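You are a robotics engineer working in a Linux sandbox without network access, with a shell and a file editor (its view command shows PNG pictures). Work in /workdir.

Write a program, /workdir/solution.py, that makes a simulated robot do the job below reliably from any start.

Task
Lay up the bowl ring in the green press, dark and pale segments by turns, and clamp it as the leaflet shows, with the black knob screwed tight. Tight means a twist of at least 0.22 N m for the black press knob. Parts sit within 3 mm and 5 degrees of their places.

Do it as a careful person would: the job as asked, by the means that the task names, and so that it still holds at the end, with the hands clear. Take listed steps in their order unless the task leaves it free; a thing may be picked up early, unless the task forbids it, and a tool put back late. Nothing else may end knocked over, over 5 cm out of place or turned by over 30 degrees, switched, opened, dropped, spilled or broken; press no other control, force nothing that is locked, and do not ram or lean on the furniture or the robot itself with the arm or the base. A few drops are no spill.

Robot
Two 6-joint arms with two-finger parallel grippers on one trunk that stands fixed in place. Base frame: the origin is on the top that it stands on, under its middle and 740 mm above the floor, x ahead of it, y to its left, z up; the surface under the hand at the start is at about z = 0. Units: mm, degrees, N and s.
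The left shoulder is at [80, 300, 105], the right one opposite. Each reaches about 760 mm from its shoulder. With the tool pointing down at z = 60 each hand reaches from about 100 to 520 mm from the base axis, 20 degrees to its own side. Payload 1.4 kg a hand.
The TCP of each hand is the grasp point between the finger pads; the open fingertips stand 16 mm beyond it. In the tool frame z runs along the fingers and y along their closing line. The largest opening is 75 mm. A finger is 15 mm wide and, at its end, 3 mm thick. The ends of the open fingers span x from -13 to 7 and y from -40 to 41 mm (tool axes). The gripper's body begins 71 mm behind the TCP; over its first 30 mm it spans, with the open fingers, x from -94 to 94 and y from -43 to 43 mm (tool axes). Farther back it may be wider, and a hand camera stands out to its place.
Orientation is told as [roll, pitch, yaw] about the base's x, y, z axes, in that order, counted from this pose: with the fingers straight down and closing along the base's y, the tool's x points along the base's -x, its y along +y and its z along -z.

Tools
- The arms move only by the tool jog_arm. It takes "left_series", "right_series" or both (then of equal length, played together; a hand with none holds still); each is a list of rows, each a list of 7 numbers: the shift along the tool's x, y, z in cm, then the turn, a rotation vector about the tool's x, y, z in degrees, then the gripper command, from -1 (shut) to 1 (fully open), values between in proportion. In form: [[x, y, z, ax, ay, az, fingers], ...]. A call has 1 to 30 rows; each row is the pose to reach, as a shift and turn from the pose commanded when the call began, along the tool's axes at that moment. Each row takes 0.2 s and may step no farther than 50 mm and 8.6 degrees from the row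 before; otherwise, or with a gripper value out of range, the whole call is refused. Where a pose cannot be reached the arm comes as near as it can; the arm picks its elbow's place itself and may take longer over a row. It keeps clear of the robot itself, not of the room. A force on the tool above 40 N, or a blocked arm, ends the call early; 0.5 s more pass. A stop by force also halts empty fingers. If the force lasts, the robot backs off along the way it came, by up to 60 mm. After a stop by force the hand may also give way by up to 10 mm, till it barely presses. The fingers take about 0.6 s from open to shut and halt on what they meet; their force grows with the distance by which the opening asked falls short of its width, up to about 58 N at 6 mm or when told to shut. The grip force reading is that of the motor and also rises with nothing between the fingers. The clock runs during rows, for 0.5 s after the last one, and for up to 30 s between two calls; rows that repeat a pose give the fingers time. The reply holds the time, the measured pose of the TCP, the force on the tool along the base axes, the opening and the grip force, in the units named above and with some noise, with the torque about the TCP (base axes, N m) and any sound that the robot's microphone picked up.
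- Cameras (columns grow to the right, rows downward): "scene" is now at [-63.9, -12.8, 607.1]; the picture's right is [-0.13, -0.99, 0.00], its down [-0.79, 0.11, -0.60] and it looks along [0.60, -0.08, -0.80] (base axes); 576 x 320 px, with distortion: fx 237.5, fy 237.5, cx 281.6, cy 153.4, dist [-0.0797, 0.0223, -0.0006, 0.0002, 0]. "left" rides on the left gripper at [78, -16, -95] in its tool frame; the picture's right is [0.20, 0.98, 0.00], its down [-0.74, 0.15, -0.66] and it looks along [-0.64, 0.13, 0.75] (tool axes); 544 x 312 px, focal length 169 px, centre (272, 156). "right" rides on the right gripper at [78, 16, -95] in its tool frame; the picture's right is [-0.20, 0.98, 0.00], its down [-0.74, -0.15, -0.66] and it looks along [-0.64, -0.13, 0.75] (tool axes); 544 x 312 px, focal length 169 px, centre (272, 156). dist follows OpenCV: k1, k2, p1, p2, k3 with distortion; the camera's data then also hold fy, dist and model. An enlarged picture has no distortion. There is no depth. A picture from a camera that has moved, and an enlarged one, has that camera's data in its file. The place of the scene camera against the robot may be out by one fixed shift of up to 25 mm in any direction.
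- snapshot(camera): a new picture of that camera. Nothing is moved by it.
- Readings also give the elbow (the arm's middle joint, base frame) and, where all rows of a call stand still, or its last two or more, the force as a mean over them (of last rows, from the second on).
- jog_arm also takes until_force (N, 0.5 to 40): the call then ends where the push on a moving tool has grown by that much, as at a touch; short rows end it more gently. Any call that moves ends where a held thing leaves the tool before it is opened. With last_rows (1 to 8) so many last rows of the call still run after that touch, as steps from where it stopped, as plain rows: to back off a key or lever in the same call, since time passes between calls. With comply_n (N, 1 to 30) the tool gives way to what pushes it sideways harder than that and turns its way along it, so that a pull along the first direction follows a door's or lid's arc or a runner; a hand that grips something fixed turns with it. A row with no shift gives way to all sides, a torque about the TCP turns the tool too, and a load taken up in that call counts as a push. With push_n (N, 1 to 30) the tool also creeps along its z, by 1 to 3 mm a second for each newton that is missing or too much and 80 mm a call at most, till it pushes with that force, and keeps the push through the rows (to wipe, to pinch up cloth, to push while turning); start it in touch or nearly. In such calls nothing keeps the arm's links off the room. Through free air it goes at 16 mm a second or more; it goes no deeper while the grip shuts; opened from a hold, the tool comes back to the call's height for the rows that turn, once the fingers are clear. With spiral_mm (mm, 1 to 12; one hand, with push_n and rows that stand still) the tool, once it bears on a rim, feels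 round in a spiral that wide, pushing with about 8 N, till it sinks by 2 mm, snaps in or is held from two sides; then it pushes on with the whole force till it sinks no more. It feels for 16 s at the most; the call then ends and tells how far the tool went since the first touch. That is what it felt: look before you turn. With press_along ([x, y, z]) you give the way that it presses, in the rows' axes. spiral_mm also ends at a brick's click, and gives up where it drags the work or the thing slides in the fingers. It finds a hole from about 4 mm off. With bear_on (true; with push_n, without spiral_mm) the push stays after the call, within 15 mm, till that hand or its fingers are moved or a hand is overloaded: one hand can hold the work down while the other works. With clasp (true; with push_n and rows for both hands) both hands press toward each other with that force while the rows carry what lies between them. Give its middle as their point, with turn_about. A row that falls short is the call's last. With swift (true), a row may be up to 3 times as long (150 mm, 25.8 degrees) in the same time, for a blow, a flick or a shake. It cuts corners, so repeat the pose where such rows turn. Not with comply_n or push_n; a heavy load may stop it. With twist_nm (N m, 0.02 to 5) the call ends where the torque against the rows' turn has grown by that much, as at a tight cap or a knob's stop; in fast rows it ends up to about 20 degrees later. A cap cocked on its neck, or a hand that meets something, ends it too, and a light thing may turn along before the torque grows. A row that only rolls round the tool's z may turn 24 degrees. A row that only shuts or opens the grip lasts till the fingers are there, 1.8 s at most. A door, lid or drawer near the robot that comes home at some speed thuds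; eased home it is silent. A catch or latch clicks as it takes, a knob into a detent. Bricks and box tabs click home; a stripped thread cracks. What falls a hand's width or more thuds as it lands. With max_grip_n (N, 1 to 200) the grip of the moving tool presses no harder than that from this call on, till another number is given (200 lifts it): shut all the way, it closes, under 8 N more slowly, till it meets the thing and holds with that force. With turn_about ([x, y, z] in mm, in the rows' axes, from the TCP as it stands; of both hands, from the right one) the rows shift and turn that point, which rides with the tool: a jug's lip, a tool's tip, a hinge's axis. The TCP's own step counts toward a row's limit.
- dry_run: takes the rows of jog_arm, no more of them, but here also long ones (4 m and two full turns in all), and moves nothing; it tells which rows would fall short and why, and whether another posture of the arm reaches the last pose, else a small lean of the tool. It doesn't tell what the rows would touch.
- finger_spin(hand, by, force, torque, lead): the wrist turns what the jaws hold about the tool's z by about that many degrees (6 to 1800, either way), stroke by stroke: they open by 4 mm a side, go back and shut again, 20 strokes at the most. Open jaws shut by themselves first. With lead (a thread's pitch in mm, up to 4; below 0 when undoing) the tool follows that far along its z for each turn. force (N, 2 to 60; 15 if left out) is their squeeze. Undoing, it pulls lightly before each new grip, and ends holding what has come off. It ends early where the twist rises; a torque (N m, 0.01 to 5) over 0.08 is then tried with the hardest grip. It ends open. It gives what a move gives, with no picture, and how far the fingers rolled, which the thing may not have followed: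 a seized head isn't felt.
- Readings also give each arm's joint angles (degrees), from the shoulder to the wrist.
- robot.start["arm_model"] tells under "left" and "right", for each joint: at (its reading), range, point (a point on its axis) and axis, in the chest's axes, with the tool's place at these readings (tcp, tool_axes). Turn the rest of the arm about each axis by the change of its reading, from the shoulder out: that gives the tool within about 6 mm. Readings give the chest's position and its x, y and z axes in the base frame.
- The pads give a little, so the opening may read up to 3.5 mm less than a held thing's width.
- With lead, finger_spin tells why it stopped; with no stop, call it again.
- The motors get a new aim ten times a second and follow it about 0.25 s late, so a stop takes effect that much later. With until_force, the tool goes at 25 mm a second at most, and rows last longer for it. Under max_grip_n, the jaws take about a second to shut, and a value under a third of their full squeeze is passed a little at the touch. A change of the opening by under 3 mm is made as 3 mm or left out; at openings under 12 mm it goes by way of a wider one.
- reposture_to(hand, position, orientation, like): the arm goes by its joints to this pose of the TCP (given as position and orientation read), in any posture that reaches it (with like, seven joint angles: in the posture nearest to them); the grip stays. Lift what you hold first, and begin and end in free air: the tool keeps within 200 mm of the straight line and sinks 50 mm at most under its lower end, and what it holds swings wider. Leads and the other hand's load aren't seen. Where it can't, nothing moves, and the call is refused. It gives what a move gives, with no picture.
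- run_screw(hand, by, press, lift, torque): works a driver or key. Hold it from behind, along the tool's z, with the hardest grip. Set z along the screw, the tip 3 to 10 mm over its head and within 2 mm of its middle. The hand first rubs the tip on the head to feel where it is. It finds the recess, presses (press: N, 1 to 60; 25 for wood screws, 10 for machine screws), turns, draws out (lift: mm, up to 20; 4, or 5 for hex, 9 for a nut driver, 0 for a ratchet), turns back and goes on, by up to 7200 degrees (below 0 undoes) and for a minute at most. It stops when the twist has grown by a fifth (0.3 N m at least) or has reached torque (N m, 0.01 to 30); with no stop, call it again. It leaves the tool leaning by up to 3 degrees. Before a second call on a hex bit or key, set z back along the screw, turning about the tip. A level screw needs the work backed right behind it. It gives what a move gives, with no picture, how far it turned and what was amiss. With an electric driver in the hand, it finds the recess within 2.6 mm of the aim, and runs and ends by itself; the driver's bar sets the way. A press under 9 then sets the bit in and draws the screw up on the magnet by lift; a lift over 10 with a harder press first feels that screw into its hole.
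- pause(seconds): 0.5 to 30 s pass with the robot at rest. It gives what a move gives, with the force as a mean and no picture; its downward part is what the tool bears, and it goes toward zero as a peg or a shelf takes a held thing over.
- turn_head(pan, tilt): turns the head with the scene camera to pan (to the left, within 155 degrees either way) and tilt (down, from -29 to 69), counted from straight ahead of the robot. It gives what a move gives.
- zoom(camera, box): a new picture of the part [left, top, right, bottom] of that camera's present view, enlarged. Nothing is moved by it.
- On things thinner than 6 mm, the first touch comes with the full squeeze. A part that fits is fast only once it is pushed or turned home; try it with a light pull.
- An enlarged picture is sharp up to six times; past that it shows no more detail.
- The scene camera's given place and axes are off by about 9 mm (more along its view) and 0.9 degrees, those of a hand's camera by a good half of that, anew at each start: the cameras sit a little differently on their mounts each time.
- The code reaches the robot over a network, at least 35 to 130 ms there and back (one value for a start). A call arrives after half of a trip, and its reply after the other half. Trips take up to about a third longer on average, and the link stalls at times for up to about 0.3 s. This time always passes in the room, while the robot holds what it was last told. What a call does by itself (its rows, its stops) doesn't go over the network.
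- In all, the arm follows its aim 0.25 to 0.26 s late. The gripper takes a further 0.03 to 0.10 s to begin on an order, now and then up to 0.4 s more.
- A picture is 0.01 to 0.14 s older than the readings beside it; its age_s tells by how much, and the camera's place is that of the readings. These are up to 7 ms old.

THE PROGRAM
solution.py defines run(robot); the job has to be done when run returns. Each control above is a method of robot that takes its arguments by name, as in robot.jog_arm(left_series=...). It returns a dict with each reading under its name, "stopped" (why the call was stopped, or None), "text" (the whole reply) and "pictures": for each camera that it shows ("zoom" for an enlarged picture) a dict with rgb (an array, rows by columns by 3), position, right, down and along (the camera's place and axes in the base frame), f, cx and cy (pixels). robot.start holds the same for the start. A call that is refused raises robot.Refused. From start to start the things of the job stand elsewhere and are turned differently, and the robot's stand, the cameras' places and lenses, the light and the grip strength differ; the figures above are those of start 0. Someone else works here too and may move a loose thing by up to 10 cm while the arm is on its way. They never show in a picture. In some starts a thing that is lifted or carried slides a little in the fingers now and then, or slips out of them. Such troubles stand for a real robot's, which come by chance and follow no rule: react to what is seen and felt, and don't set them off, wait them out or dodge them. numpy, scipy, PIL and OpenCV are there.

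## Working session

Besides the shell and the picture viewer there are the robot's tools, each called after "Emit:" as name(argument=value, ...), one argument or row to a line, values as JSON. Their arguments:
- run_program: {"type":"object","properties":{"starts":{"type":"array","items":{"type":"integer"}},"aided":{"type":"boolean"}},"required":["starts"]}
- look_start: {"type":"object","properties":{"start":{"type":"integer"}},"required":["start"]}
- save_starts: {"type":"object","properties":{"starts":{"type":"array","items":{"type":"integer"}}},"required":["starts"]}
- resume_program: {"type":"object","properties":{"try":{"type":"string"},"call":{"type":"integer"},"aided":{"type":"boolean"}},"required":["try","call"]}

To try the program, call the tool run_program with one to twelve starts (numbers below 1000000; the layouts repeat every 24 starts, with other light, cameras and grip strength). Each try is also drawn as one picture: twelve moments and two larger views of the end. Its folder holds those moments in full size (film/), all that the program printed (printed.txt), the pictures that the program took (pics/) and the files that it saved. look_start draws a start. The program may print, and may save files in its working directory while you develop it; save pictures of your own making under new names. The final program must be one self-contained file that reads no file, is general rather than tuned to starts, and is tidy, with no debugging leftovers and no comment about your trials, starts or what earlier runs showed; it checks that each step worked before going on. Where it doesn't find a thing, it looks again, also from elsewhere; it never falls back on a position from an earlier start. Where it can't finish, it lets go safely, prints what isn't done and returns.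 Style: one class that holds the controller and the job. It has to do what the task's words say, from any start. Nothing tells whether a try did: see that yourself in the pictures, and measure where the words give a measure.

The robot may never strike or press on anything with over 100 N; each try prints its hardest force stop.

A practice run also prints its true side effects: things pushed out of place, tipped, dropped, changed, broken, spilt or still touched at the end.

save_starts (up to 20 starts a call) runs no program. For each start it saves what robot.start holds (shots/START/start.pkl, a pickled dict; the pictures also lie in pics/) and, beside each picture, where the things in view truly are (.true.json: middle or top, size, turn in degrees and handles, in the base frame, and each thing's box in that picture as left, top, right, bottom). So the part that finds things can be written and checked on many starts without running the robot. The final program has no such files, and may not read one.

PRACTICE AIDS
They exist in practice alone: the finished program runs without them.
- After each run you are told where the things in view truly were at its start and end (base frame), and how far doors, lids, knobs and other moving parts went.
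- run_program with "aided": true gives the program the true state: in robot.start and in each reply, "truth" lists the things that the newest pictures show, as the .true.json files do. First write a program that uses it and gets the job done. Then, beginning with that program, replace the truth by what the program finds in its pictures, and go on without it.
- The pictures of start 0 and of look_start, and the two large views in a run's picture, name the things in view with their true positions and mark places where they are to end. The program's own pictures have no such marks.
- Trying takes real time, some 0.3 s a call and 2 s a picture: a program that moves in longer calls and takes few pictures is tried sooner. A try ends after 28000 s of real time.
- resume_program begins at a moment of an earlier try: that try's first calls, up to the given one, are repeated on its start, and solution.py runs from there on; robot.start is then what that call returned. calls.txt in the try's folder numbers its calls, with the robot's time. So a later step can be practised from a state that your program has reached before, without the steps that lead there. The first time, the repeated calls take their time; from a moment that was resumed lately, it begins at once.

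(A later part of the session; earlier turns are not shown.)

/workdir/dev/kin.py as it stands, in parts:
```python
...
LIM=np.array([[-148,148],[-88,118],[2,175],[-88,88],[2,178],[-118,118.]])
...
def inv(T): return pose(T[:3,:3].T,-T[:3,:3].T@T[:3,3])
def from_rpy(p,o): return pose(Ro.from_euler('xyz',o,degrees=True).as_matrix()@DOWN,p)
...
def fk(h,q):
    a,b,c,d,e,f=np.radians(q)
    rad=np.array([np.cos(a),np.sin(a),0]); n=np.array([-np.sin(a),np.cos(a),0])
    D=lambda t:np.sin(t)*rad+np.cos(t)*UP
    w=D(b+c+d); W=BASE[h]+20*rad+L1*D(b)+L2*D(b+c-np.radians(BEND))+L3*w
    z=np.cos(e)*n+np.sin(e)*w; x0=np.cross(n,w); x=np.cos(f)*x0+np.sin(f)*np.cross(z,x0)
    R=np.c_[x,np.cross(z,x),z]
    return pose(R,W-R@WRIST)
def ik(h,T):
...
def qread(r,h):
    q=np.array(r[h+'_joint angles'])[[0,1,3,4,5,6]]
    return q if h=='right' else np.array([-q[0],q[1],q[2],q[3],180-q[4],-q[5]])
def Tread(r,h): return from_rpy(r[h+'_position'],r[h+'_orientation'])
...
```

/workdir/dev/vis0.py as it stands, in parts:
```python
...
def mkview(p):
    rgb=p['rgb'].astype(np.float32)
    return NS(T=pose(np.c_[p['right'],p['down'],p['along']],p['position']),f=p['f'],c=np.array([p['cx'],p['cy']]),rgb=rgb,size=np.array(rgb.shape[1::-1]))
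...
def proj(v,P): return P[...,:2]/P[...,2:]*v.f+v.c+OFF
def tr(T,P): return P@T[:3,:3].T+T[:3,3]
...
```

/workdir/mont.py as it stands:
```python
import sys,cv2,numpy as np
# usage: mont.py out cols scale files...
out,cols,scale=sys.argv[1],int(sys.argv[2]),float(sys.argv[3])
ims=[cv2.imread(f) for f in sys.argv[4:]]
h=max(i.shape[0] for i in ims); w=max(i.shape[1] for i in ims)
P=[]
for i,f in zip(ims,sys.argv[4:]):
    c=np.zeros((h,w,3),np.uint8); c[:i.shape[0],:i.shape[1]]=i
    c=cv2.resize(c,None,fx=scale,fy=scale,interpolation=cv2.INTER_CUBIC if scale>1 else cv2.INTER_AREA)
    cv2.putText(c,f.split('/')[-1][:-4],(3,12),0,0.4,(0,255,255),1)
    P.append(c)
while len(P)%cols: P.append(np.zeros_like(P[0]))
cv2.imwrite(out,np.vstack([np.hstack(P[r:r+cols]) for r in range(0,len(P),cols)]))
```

View /workdir/start0/pics/000_scene.png

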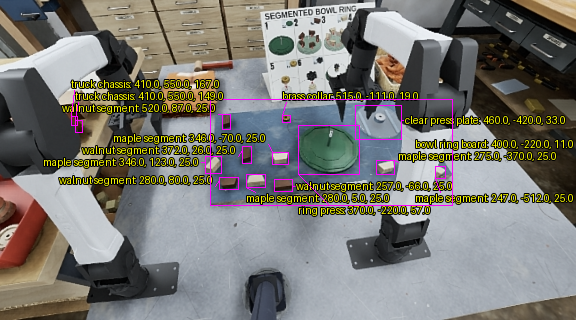

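```bash
cd /workdir; cat runs/008_start4/calls.txt | cut -c1-150; ls runs/008_start4/pics; cat solution.py; cat shots/2/pics/000_scene.true.json | head -c 3000; ls shots/2 shots/2/pics
```

```text
1 1.2 s reposture_to
2 2.5 s reposture_to
3 3.6 s jog_arm
4 5.2 s pause
5 5.2 s snapshot
6 5.3 s zoom
7 5.3 s zoom
8 5.4 s snapshot
9 5.5 s zoom
10 6.5 s pause
11 7.7 s jog_arm
12 9.2 s pause
13 9.3 s snapshot
14 9.3 s zoom
15 9.4 s zoom
16 9.4 s snapshot
17 9.5 s zoom
18 10.5 s pause
19 13.6 s jog_arm
20 15.1 s pause
21 15.2 s snapshot
22 15.2 s zoom
23 15.3 s zoom
24 15.3 s snapshot
25 15.4 s zoom
26 16.4 s pause
27 18.2 s jog_arm
28 19.7 s pause
29 19.8 s snapshot
30 19.8 s zoom
31 19.9 s zoom
32 19.9 s snapshot
33 20.0 s zoom
34 21.0 s pause
000_left.json
000_left.png
000_right.json
000_right.png
000_scene.json
000_scene.png
006_left.json
006_left.png
007_zoom.json
007_zoom.png
008_zoom.json
008_zoom.png
009_right.json
009_right.png
010_zoom.json
010_zoom.png
014_left.json
014_left.png
015_zoom.json
015_zoom.png
016_zoom.json
016_zoom.png
017_right.json
017_right.png
018_zoom.json
018_zoom.png
023_left.json
023_left.png
024_zoom.json
024_zoom.png
025_zoom.json
025_zoom.png
026_right.json
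026_right.png
027_zoom.json
027_zoom.png
032_left.json
032_left.png
033_zoom.json
033_zoom.png
034_zoom.json
034_zoom.png
035_right.json
035_right.png
036_zoom.json
036_zoom.png
import sys,pickle; sys.path.insert(0,'/workdir/dev')
from kin import *; from rec import Rec
def run(robot):
    R=Rec(robot)
    try:
        A=Arm(R,'right'); B=Arm(R,'left')
        A.rep(from_rpy([300,-60,110],[0,0,0])); B.rep(from_rpy([330,150,70],[0,-45,-90]))
        for yaw,g in[(0,-1),(0,1),(90,-.4),(45,-.4)]:
            A.go(from_rpy([300,-60,110],[0,0,yaw]),g=g); R.pause(seconds=1)
            r=R.snapshot(camera='left'); c=r['pictures']['left']
            for dz,w in[(50,130),(5,45)]:
                p=np.array([300,-60,110+dz])-c['position']; u=c['f']*np.array([p@c['right'],p@c['down']])/(p@c['along'])+[c['cx'],c['cy']]
                R.zoom(camera='left',box=[int(x) for x in[max(u[0]-w,0),max(u[1]-w*.57,0),min(u[0]+w,544),min(u[1]+w*.57,312)]])
            R.snapshot(camera='right'); R.zoom(camera='right',box=[172,90,372,205]); R.pause(seconds=.5)
    finally: R.save()
{"time_s": 0.0, "things": [{"name": "walnut segment", "centre": [302.0, 459.0, 25.0], "size": [48.0, 22.0, 22.0], "yaw": 179.0, "tilt": 0, "foot_top_z": [14.0, 36.0], "box": [138, 164, 157, 184]}, {"name": "maple segment", "centre": [268.0, 412.0, 19.0], "size": [48.0, 22.0, 22.0], "yaw": -159.0, "tilt": 33, "foot_top_z": [-4.0, 43.0], "box": [151, 178, 166, 199]}, {"name": "walnut segment", "centre": [251.0, 306.0, 11.0], "size": [48.0, 22.0, 22.0], "yaw": -70.0, "tilt": 90, "foot_top_z": [0.0, 22.0], "box": [185, 198, 207, 213]}, {"name": "maple segment", "centre": [389.0, 493.0, 20.0], "size": [48.0, 22.0, 22.0], "yaw": 44.0, "tilt": 26, "foot_top_z": [-1.0, 41.0], "box": [147, 139, 160, 156]}, {"name": "walnut segment",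 "centre": [396.0, 355.0, 25.0], "size": [48.0, 22.0, 22.0], "yaw": -96.0, "tilt": 0, "foot_top_z": [14.0, 36.0], "box": [193, 144, 212, 159]}, {"name": "maple segment", "centre": [392.0, 266.0, 25.0], "size": [48.0, 22.0, 22.0], "yaw": 147.0, "tilt": 0, "foot_top_z": [14.0, 36.0], "box": [225, 150, 244, 169]}, {"name": "walnut segment", "centre": [528.0, 474.0, 25.0], "size": [48.0, 22.0, 22.0], "yaw": -135.0, "tilt": 0, "foot_top_z": [14.0, 36.0], "box": [175, 104, 190, 120]}, {"name": "maple segment", "centre": [268.0, 75.0, 21.0], "size": [48.0, 22.0, 22.0], "yaw": 162.0, "tilt": 26, "foot_top_z": [-1.0, 42.0], "box": [291, 206, 309, 229]}, {"name": "walnut segment", "centre": [261.0, -90.0, 11.0], "size": [48.0, 22.0, 22.0], "yaw": 97.0, "tilt": 0, "foot_top_z": [0.0, 22.0], "box": [364, 228, 391, 245]}, {"name": "maple segment", "centre": [295.0, -169.0, 25.0], "size": [48.0, 22.0, 22.0], "yaw": -82.0, "tilt": 0, "foot_top_z": [14.0, 36.0], "box": [403, 218, 429, 233]}, {"name": "clear press plate", "centre": [510.0, -70.0, 33.0], "size": [156.0, 156.0, 24.0], "yaw": -90.0, "tilt": 0, "foot_top_z": [21.0, 45.0], "box": [342, 123, 404, 170]}, {"name": "brass collar", "centre": [633.0, 55.0, 13.0], "size": [26.0, 26.0, 10.0], "yaw": 91.0, "tilt": 90, "foot_top_z": [-4.0, 30.0], "box": [325, 107, 334, 115]}, {"name": "black press knob", "centre": [376.0, -198.0, 25.0], "size": [44.0, 40.0, 22.0], "yaw": -125.0, "tilt": 0, "foot_top_z": [14.0, 36.0], "box": [419, 185, 439, 205]}, {"name": "wheel tray", "centre": [230.0, 920.0, 163.0], "size": [270.0, 200.0, 45.0], "yaw": 89.0, "tilt": 0, "foot_top_z": [140.0, 185.0]}, {"name": "truck chassis", "centre": [460.0, 900.0, 149.0], "size": [170.0, 60.0, 18.0], "yaw": 92.0, "tilt": 0, "foot_top_z": [140.0, 158.0], "box": [17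, 71, 59, 88]}, {"name": "truck chassis", "centre": [460.0, 900.0, 167.0], "size": [170.0, 60.0, 18.0], "yaw": 91.0, "tilt": 0, "foot_top_z": [158.0, 176.0], "box": [13, 66, 55, 83]}]}shots/2:
pics
start.pkl

shots/2/pics:
000_left.json
000_left.png
000_left.true.json
000_right.json
000_right.png
000_right.true.json
000_scene.json
000_scene.png
000_scene.true.json
```

```bash
cd /workdir; python3 - <<'E'
import json,glob
for s in range(24):
    seen={}
    for f in glob.glob(f'shots/{s}/**/*.true.json',recursive=True):
        d=json.load(open(f)); d=d if isinstance(d,list) else d.get('things',d)
        if s==0 and 'scene' in f: print(json.dumps(d)[:1500])
    break
E
cat dev/stat1.py
```

```text
[{"name": "walnut segment", "centre": [280.0, 80.0, 25.0], "size": [48.0, 22.0, 22.0], "yaw": -90.0, "tilt": 0, "foot_top_z": [14.0, 36.0], "box": [219, 177, 238, 189]}, {"name": "maple segment", "centre": [280.0, 5.0, 25.0], "size": [48.0, 22.0, 22.0], "yaw": 90.0, "tilt": 0, "foot_top_z": [14.0, 36.0], "box": [246, 174, 265, 187]}, {"name": "walnut segment", "centre": [257.0, -66.0, 25.0], "size": [48.0, 22.0, 22.0], "yaw": 91.0, "tilt": 0, "foot_top_z": [14.0, 36.0], "box": [274, 179, 292, 191]}, {"name": "maple segment", "centre": [346.0, 123.0, 25.0], "size": [48.0, 22.0, 22.0], "yaw": -38.0, "tilt": 0, "foot_top_z": [14.0, 36.0], "box": [205, 156, 221, 173]}, {"name": "walnut segment", "centre": [372.0, 26.0, 25.0], "size": [48.0, 22.0, 22.0], "yaw": -4.0, "tilt": 0, "foot_top_z": [14.0, 36.0], "box": [242, 146, 251, 163]}, {"name": "maple segment", "centre": [346.0, -70.0, 25.0], "size": [48.0, 22.0, 22.0], "yaw": -90.0, "tilt": 0, "foot_top_z": [14.0, 36.0], "box": [272, 152, 288, 164]}, {"name": "walnut segment", "centre": [520.0, 87.0, 25.0], "size": [48.0, 22.0, 22.0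], "yaw": -1.0, "tilt": 0, "foot_top_z": [14.0, 36.0], "box": [222, 114, 230, 129]}, {"name": "maple segment", "centre": [275.0, -370.0, 25.0], "size": [48.0, 22.0, 22.0], "yaw": -82.0, "tilt": 0, "foot_top_z": [14.0, 36.0], "box": [376, 160, 394, 174]}, {"name": "maple segment", "centre": [247.0, -512.0, 25.0], "size": [48.0, 22.0, 22.0], "yaw": -140.0, "tilt": 0, "foot_top_z": [14.0, 36.0], "box": [43
import sys,pickle; sys.path.insert(0,'/workdir/dev')
from vis0 import *
np.set_printoptions(precision=2,suppress=True,linewidth=200,sign=' ',floatmode='fixed')
H={k:np.zeros((300,300)) for k in['walnut','maple','brass','black','other']}; Lm={k:[] for k in H}
for s in[2,8,10,22,9,12,13,16]:
    L=pickle.load(open(f'/workdir/runs/007_start{s}/log.pkl','rb')); wb={}
    for nm,k,r,t in L:
        if nm!='zoom': continue
        rgb=cv2.GaussianBlur(r['pictures']['zoom']['rgb'].astype(np.float32),(0,0),.8); l=np.log(rgb+6); rr=l[...,0]-l[...,1]; bb=l[...,1]-l[...,2]; lum=rgb.mean(2)
        m=(lum>130)&(abs(rr)<.1)&(abs(bb)<.1)
        if m.mean()>.25: wb.setdefault(k['camera'],[]).append([np.median(rr[m]),np.median(bb[m]),np.median(lum[m])])
    print(s,{c:(np.median(w,0),np.std(w,0)) for c,w in wb.items()})
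    for nm,k,r,t in L:
        if nm!='zoom' or k['camera'] not in wb: continue
        rgb=cv2.GaussianBlur(r['pictures']['zoom']['rgb'].astype(np.float32),(0,0),.8); l=np.log(rgb+6); w=np.median(wb[k['camera']],0); rr=l[...,0]-l[...,1]-w[0]; bb=l[...,1]-l[...,2]-w[1]; lum=rgb.mean(2)
        v=mkview(r['pictures']['zoom']); lab=np.full(rr.shape,4)
        for th in r['truth']:
            n=th['name'].split()[0]
            if n in H and 'box' in th:
                a,b,c,d=th['box']; lab[b:d,a:c]=list(H).index(n)
        for i,n in enumerate(H):
            m=lab==i; H[n]+=np.histogram2d(-bb[m],rr[m],300,[[-1.2,.3],[-.6,.9]])[0]
ims=[]
for n,h in H.items():
    im=cv2.applyColorMap((np.log1p(h)/np.log1p(h.max())*255).astype(np.uint8),cv2.COLORMAP_TURBO)
    for x in range(0,300,40): im[:,x]=90; im[x]=90
    im[:,120]=255; im[240]=255; cv2.putText(im,n,(3,14),0,.5,(255,255,255),1); ims.append(im)
cv2.imwrite('/workdir/tmp/m.png',np.hstack(ims))
```

```bash
cd /workdir; P=runs/008_start4/pics; python3 mont.py tmp/m.png 3 1 $P/007_zoom.png $P/008_zoom.png $P/010_zoom.png $P/024_zoom.png $P/025_zoom.png $P/027_zoom.png $P/015_zoom.png $P/034_zoom.png $P/017_right.png
```

```text
(no output)
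```

View /workdir/tmp/m.png

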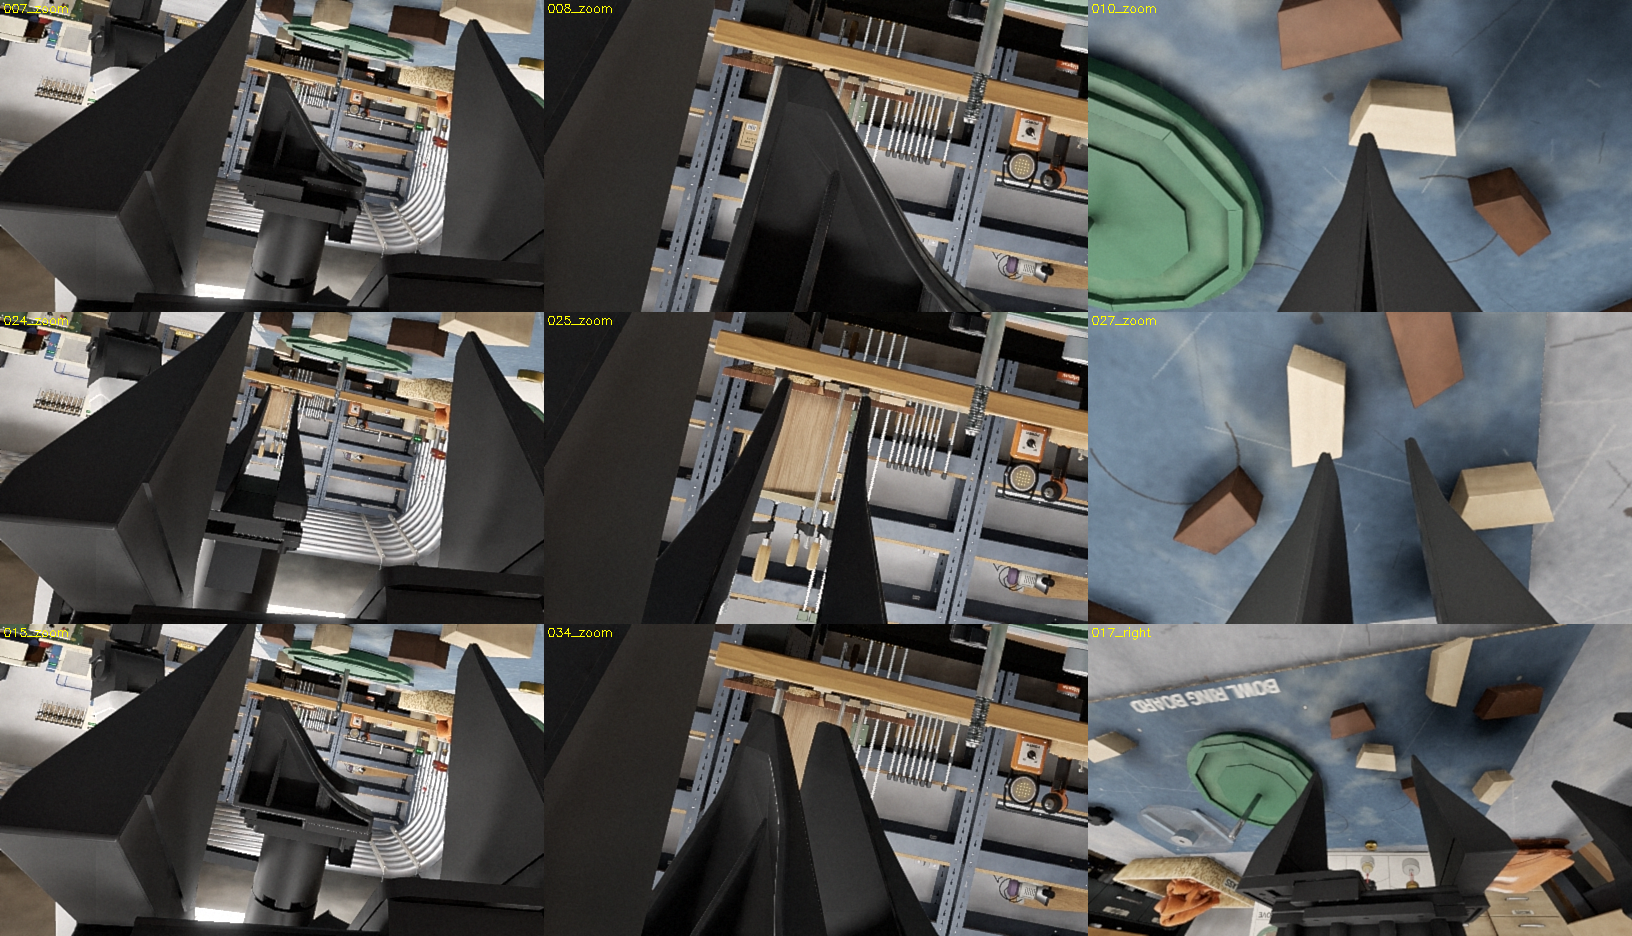

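```bash
cd /workdir; cat > dev/fing.py <<'E'
import sys,pickle; sys.path.insert(0,'/workdir/dev')
from vis0 import *
L=pickle.load(open('/workdir/runs/008_start4/log.pkl','rb'))
def rect(i,ax,off,rng,sc=4):
    v=mkview(L[i][2]['pictures']['zoom']); j=i
    while 'right_position' not in L[j][2]: j-=1
    T=Tread(L[j][2],'right'); M=inv(v.T)@T
    a=np.arange(rng[0],rng[1],1/sc); z=np.arange(-100,35,1/sc); A,Z=np.meshgrid(a,z); P=np.zeros(A.shape+(3,)); P[...,ax]=A; P[...,1-ax]=off; P[...,2]=Z
    u=proj(v,tr(M,P)).astype(np.float32); im=cv2.remap(np.clip((v.rgb/255)**.55*255,0,255).astype(np.uint8),u[...,0],u[...,1],cv2.INTER_CUBIC)
    for x in range(rng[0],rng[1],10):
        cv2.line(im,((x-rng[0])*sc,0),((x-rng[0])*sc,999),(0,255,0) if x==0 else (0,160,255),1); cv2.putText(im,str(x),((x-rng[0])*sc+1,10),0,.35,(255,255,0))
    for x in range(-100,35,10):
        cv2.line(im,(0,(x+100)*sc),(999,(x+100)*sc),(0,255,0) if x==0 else (0,160,255),1); cv2.putText(im,str(x),(0,(x+100)*sc-2),0,.35,(255,255,0))
    print(inv(M)[:3,3],L[j][2]['right_opening'])
    return im
print([(i,l[0]) for i,l in enumerate(L) if l[0]=='zoom'])
cv2.imwrite('/workdir/tmp/m.png',np.hstack([rect(6,0,0,(-110,80)),rect(22,1,0,(-70,70))])[...,::-1])
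E
python3 dev/fing.py
```

```text
[(6, 'zoom'), (7, 'zoom'), (9, 'zoom'), (14, 'zoom'), (15, 'zoom'), (17, 'zoom'), (22, 'zoom'), (23, 'zoom'), (25, 'zoom'), (30, 'zoom'), (31, 'zoom'), (33, 'zoom')]
[-22.18681753 332.35460986  18.54302849] 0.0
[-336.64782634   -3.09307843   18.2530986 ] 22.0
```

View /workdir/tmp/m.png

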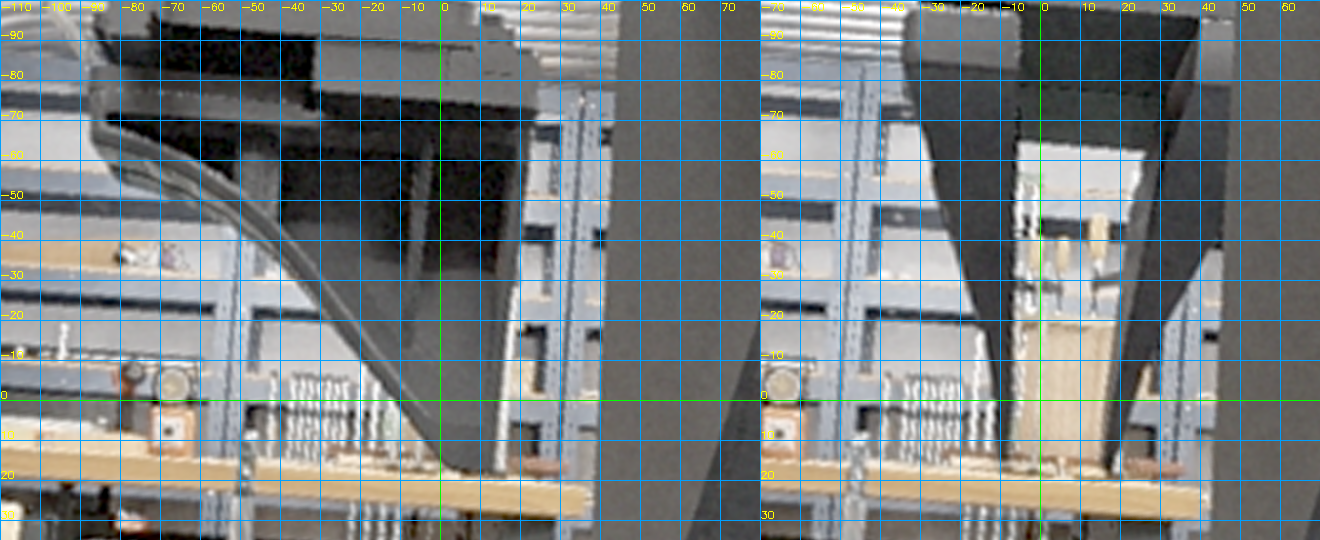

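```bash
cd /workdir
df -h /workdir | tail -1; python3 - <<'E'
import pickle,numpy as np,cv2
ims=[]
for s in [2,8,10,22]:
    L=pickle.load(open(f'/workdir/runs/007_start{s}/log.pkl','rb')); row=[]
    for nm,k,r,t in L:
        if nm=='zoom' and s==2 and not row and k['camera']!='scene' and isinstance(t,dict) and t['name'].startswith('clear'): print(k,{a:b for a,b in r.items() if a not in('pictures','truth')},{a:b for a,b in r['pictures']['zoom'].items() if a!='rgb'})
        if nm=='zoom' and isinstance(t,dict) and 'segment' not in t['name']: row.append((t['name'],r['pictures']['zoom']['rgb']))
    print(s,[n for n,_ in row]); row.sort(key=lambda x:x[0])
    ims.append(np.hstack([i for _,i in row[:3]]+[np.zeros((312,544,3),np.uint8)]*(3-len(row[:3]))))
cv2.imwrite('/workdir/tmp/m.png',np.vstack(ims)[...,::-1])
E
```

```text
/dev/vda        252G  1.8G   80G   3% /
2 ['brass collar', 'brass collar', 'brass collar', 'brass collar', 'clear press plate', 'clear press plate', 'clear press plate', 'clear press plate', 'black press knob', 'black press knob', 'black press knob', 'black press knob']
8 ['brass collar', 'brass collar', 'brass collar', 'brass collar', 'clear press plate', 'clear press plate', 'clear press plate', 'clear press plate', 'black press knob', 'black press knob', 'black press knob', 'black press knob']
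10 ['brass collar', 'brass collar', 'brass collar', 'brass collar', 'ring press', 'ring press', 'clear press plate', 'clear press plate', 'clear press plate', 'clear press plate', 'black press knob', 'black press knob', 'black press knob', 'black press knob', 'ring press', 'ring press']
22 ['brass collar', 'brass collar', 'brass collar', 'brass collar', 'clear press plate', 'clear press plate', 'clear press plate', 'clear press plate', 'black press knob', 'black press knob', 'black press knob', 'black press knob']
```

View /workdir/tmp/m.png

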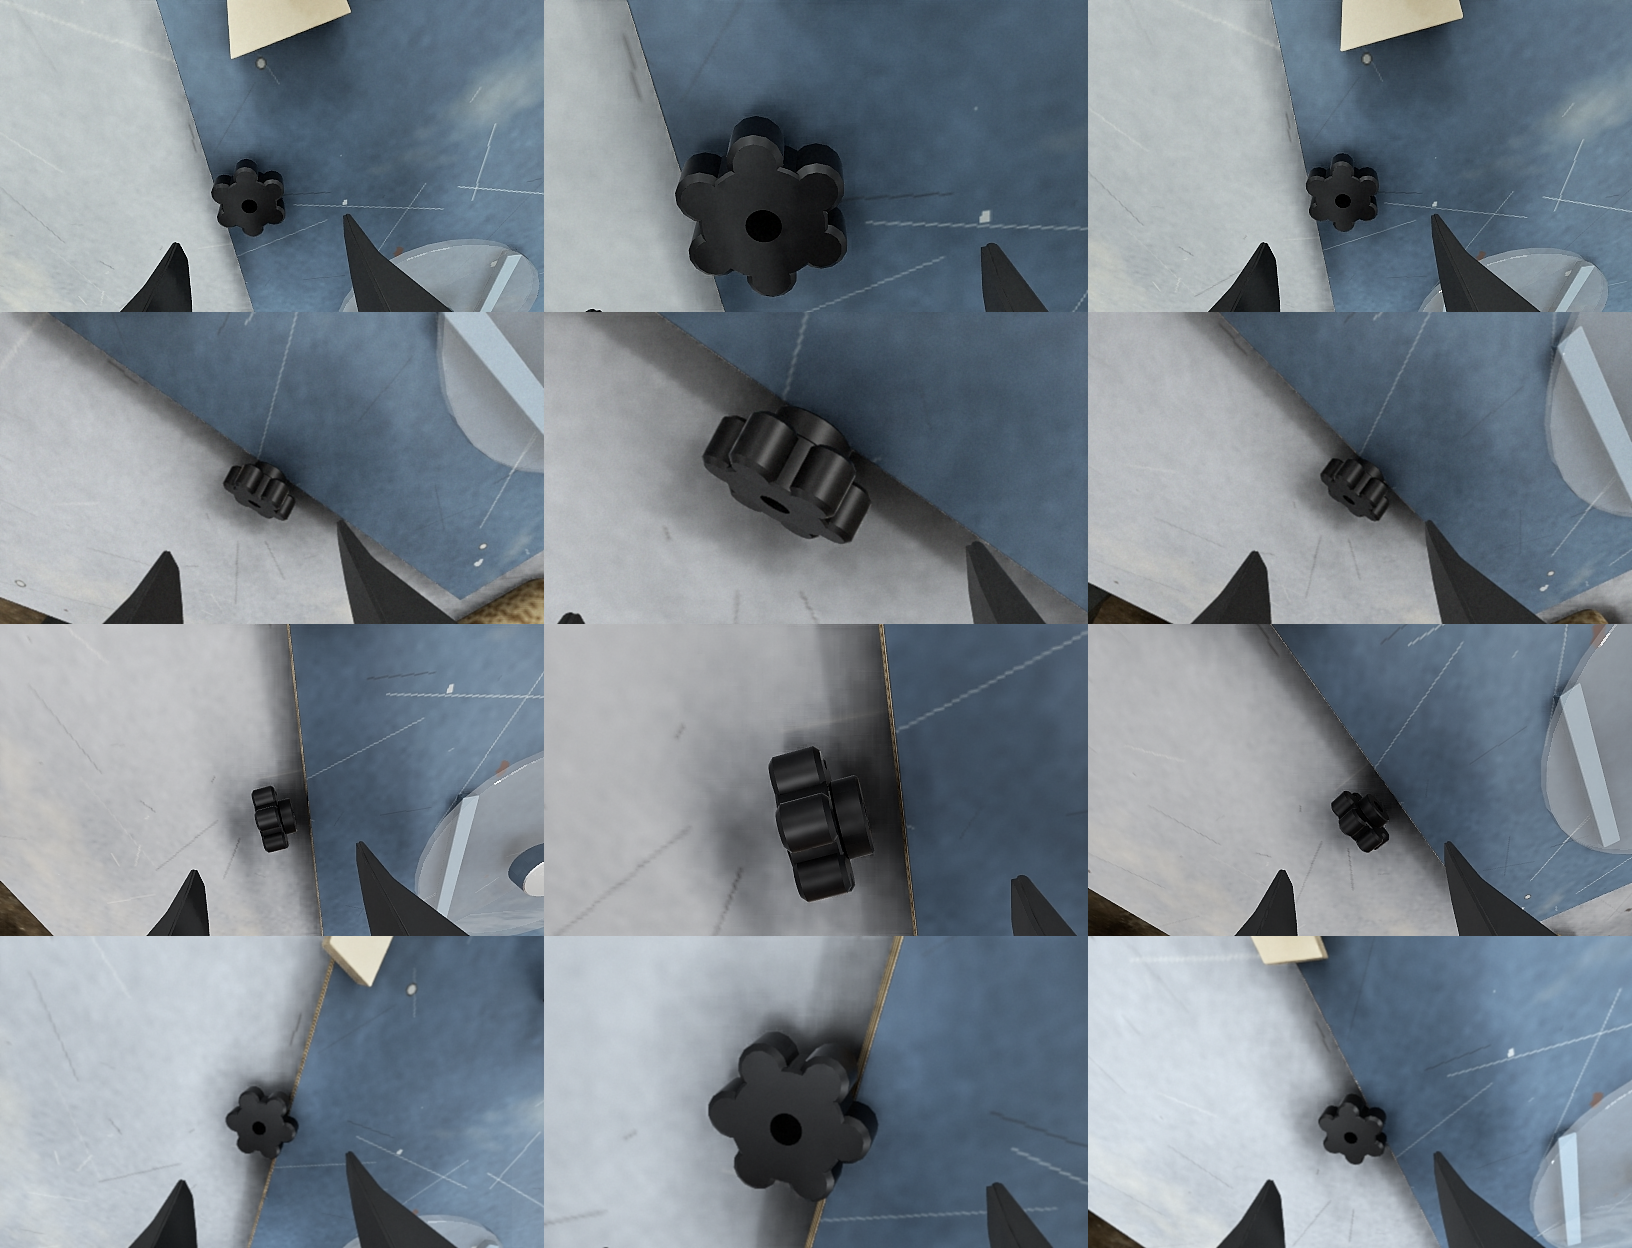

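```bash
cd /workdir; python3 - <<'E'
import pickle,numpy as np,cv2
ims=[]
for s in [2,8,10,13]:
    L=pickle.load(open(f'/workdir/runs/007_start{s}/log.pkl','rb'))
    g=lambda n:[r['pictures']['zoom']['rgb'] for nm,k,r,t in L if nm=='zoom' and isinstance(t,dict) and t['name'].startswith(n)]
    c=g('brass'); p=g('clear'); ims.append(np.hstack([c[1][:,116:428],p[0],p[1]]))
    if s==2:
        for nm,k,r,t in L[-8:]:
            if nm=='zoom': print(k,{a:b for a,b in r.items() if a not in('pictures','truth')},{a:b for a,b in r['pictures']['zoom'].items() if a!='rgb'}); break
cv2.imwrite('/workdir/tmp/m.png',np.vstack(ims)[...,::-1])
E
```

```text
{'camera': 'right', 'box': [110, 0, 434, 186]} {'stopped': None, 'text': '1.68 times; it has an f, cx and cy of its own', '1.68 times; it has an f, cx and cy of its own': ''} {'position': array([ 299.2, -192.2,  183. ]), 'right': array([5.650e-02, 9.984e-01, 1.000e-04]), 'down': array([ 0.7645, -0.0433,  0.6431]), 'along': array([ 0.6422, -0.0363, -0.7657]), 'f': 283.7, 'cx': 272.0, 'cy': 261.7, 'age_s': 0.031}
```

View /workdir/tmp/m.png

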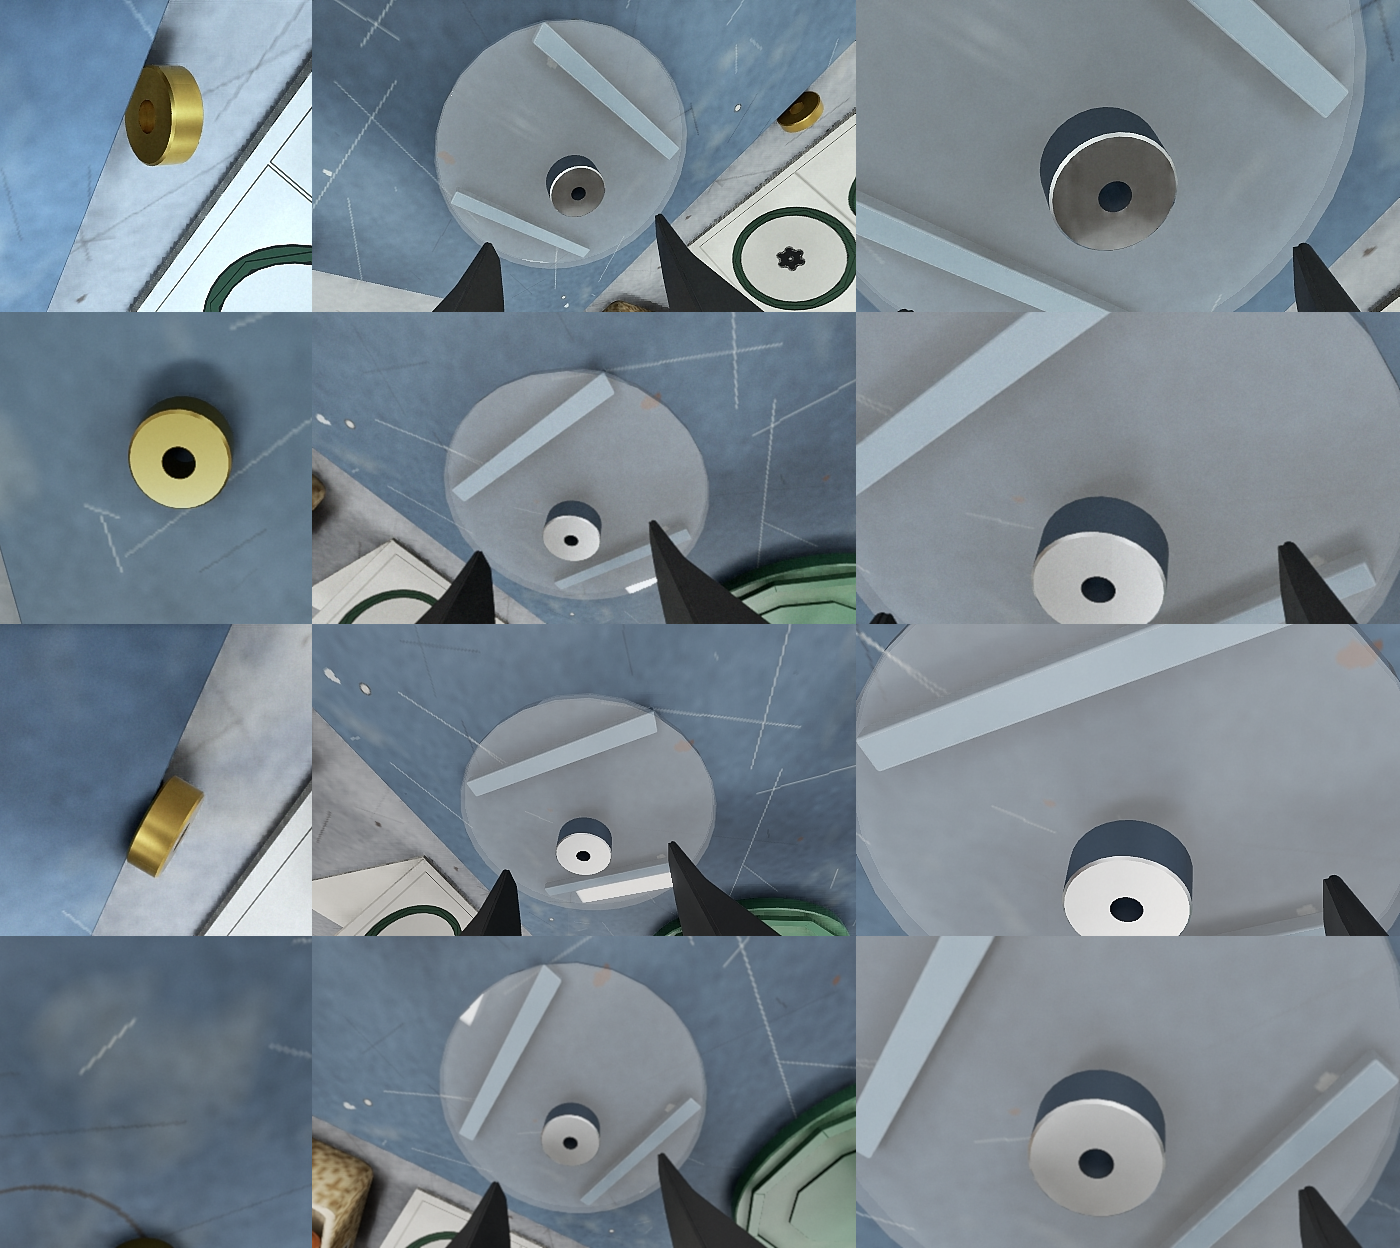

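```bash
cd /workdir; python3 - <<'E'
import sys,pickle; sys.path.insert(0,'dev')
from vis0 import *
np.set_printoptions(precision=3,suppress=True,linewidth=200)
e=[]
for s in range(24):
    r=pickle.load(open(f'shots/{s}/start.pkl','rb'))
    for h in('left','right'):
        p=r['pictures'][h]; X=inv(Tread(r,h))@mkview(p).T
        e.append([*(fk(h,qread(r,h))[:3,3]-Tread(r,h)[:3,3]),p['f'],*X[:3,3],len(p)])
    if s<3: print(r['pictures']['scene']['position'],r['pictures']['scene']['f'],r['pictures']['scene']['rgb'].shape,r['pictures']['left']['rgb'].shape,list(r['pictures']['scene']),list(p))
e=np.array(e); print(np.abs(e).max(0),np.abs(e).min(0))
def white(rgb):
    l=np.log(cv2.GaussianBlur(rgb.astype(np.float32),(0,0),1)+6); c=np.c_[(l[...,0]-l[...,1]).ravel(),(l[...,1]-l[...,2]).ravel()]; lum=rgb.mean(2).ravel(); c=c[(lum>120)&(rgb.max(2).ravel()<245)]
    w=np.zeros(2)
    for rad in(.15,.08,.05,.03,.03): w=np.median(c[np.abs(c-w).max(1)<rad],0)
    return w
for s in [2,8,10,22,9,12,13,16]:
    L=pickle.load(open(f'runs/007_start{s}/log.pkl','rb')); wb={}
    for nm,k,r,t in L:
        if nm=='zoom':
            rgb=r['pictures']['zoom']['rgb']; w=white(rgb) if (rgb.min(2)>120).mean()>.4 else None
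            if w is not None: wb.setdefault(k['camera'],[]).append(w)
    print(s,*[f"{c} {np.median(w,0)} {white(L[0][2]['pictures'][c]['rgb'])-np.median(w,0)}" for c,w in wb.items()])
for rad in (150,200,250,300,350,400,430,460):
    print(rad,[max([z for z in range(0,400,5) if (lambda q:((q>LIM[:,0])&(q<LIM[:,1])).all())(ik('right',from_rpy([60+rad,-300,z],[0,0,y])))]+[-1]) for y in(0,60,90,115)])
E
```

```text
[-63.9 -12.8 607.1] 237.5 (320, 576, 3) (312, 544, 3) ['position', 'right', 'down', 'along', 'f', 'cx', 'cy', 'fy', 'dist', 'model', 'age_s', 'rgb'] ['position', 'right', 'down', 'along', 'f', 'cx', 'cy', 'age_s', 'rgb']
[-68.9 -31.  606.3] 298.6 (320, 576, 3) (312, 544, 3) ['position', 'right', 'down', 'along', 'f', 'cx', 'cy', 'fy', 'dist', 'model', 'age_s', 'rgb'] ['position', 'right', 'down', 'along', 'f', 'cx', 'cy', 'age_s', 'rgb']
[-58.9  22.9 615.1] 293.8 (320, 576, 3) (312, 544, 3) ['position', 'right', 'down', 'along', 'f', 'cx', 'cy', 'fy', 'dist', 'model', 'age_s', 'rgb'] ['position', 'right', 'down', 'along', 'f', 'cx', 'cy', 'age_s', 'rgb']
[  0.344   0.622   0.42  169.1    79.862  16.889  95.404   9.   ] [  0.008   0.009   0.001 169.1    77.165  15.262  93.49    9.   ]
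2 scene [-0.002 -0.01 ] [0.001 0.002] left [-0.111 -0.084] [-0.001 -0.001] right [-0.059 -0.026] [0.022 0.021]
8 scene [0.016 0.001] [0.001 0.002] left [-0.051 -0.02 ] [0.007 0.012] right [-0.017 -0.017] [0.002 0.002]
10 scene [-0.026 -0.031] [0.002 0.002] left [-0.043 -0.05 ] [0.002 0.004] right [-0.009 -0.017] [0.003 0.006]
22 scene [0.033 0.017] [0.002 0.002] left [ 0.033 -0.005] [0.005 0.008] right [-0.042 -0.038] [0.002 0.003]
9 scene [-0.027 -0.024] [-0. -0.] left [-0.049 -0.039] [0.001 0.002] right [-0.03  -0.043] [0.005 0.007]
12 scene [-0.022 -0.019] [-0.    -0.001] left [ 0.008 -0.001] [0.005 0.006] right [-0.004 -0.005] [0.018 0.015]
13 scene [-0.009 -0.018] [0.    0.001] left [-0.011 -0.029] [-0.002 -0.003] right [-0.009 -0.016] [0.    0.002]
16 scene [-0.072 -0.046] [0.    0.001] left [-0.003  0.006] [0.001 0.001] right [-0.015 -0.021] [0.017 0.014]
150 [165, 160, 155, 145]
200 [175, 175, 170, 165]
250 [175, 180, 175, 175]
300 [165, 170, 175, 175]
350 [145, 155, 165, 170]
400 [110, 125, 140, 150]
430 [80, 100, 120, 135]
460 [30, 65, 90, 110]
```

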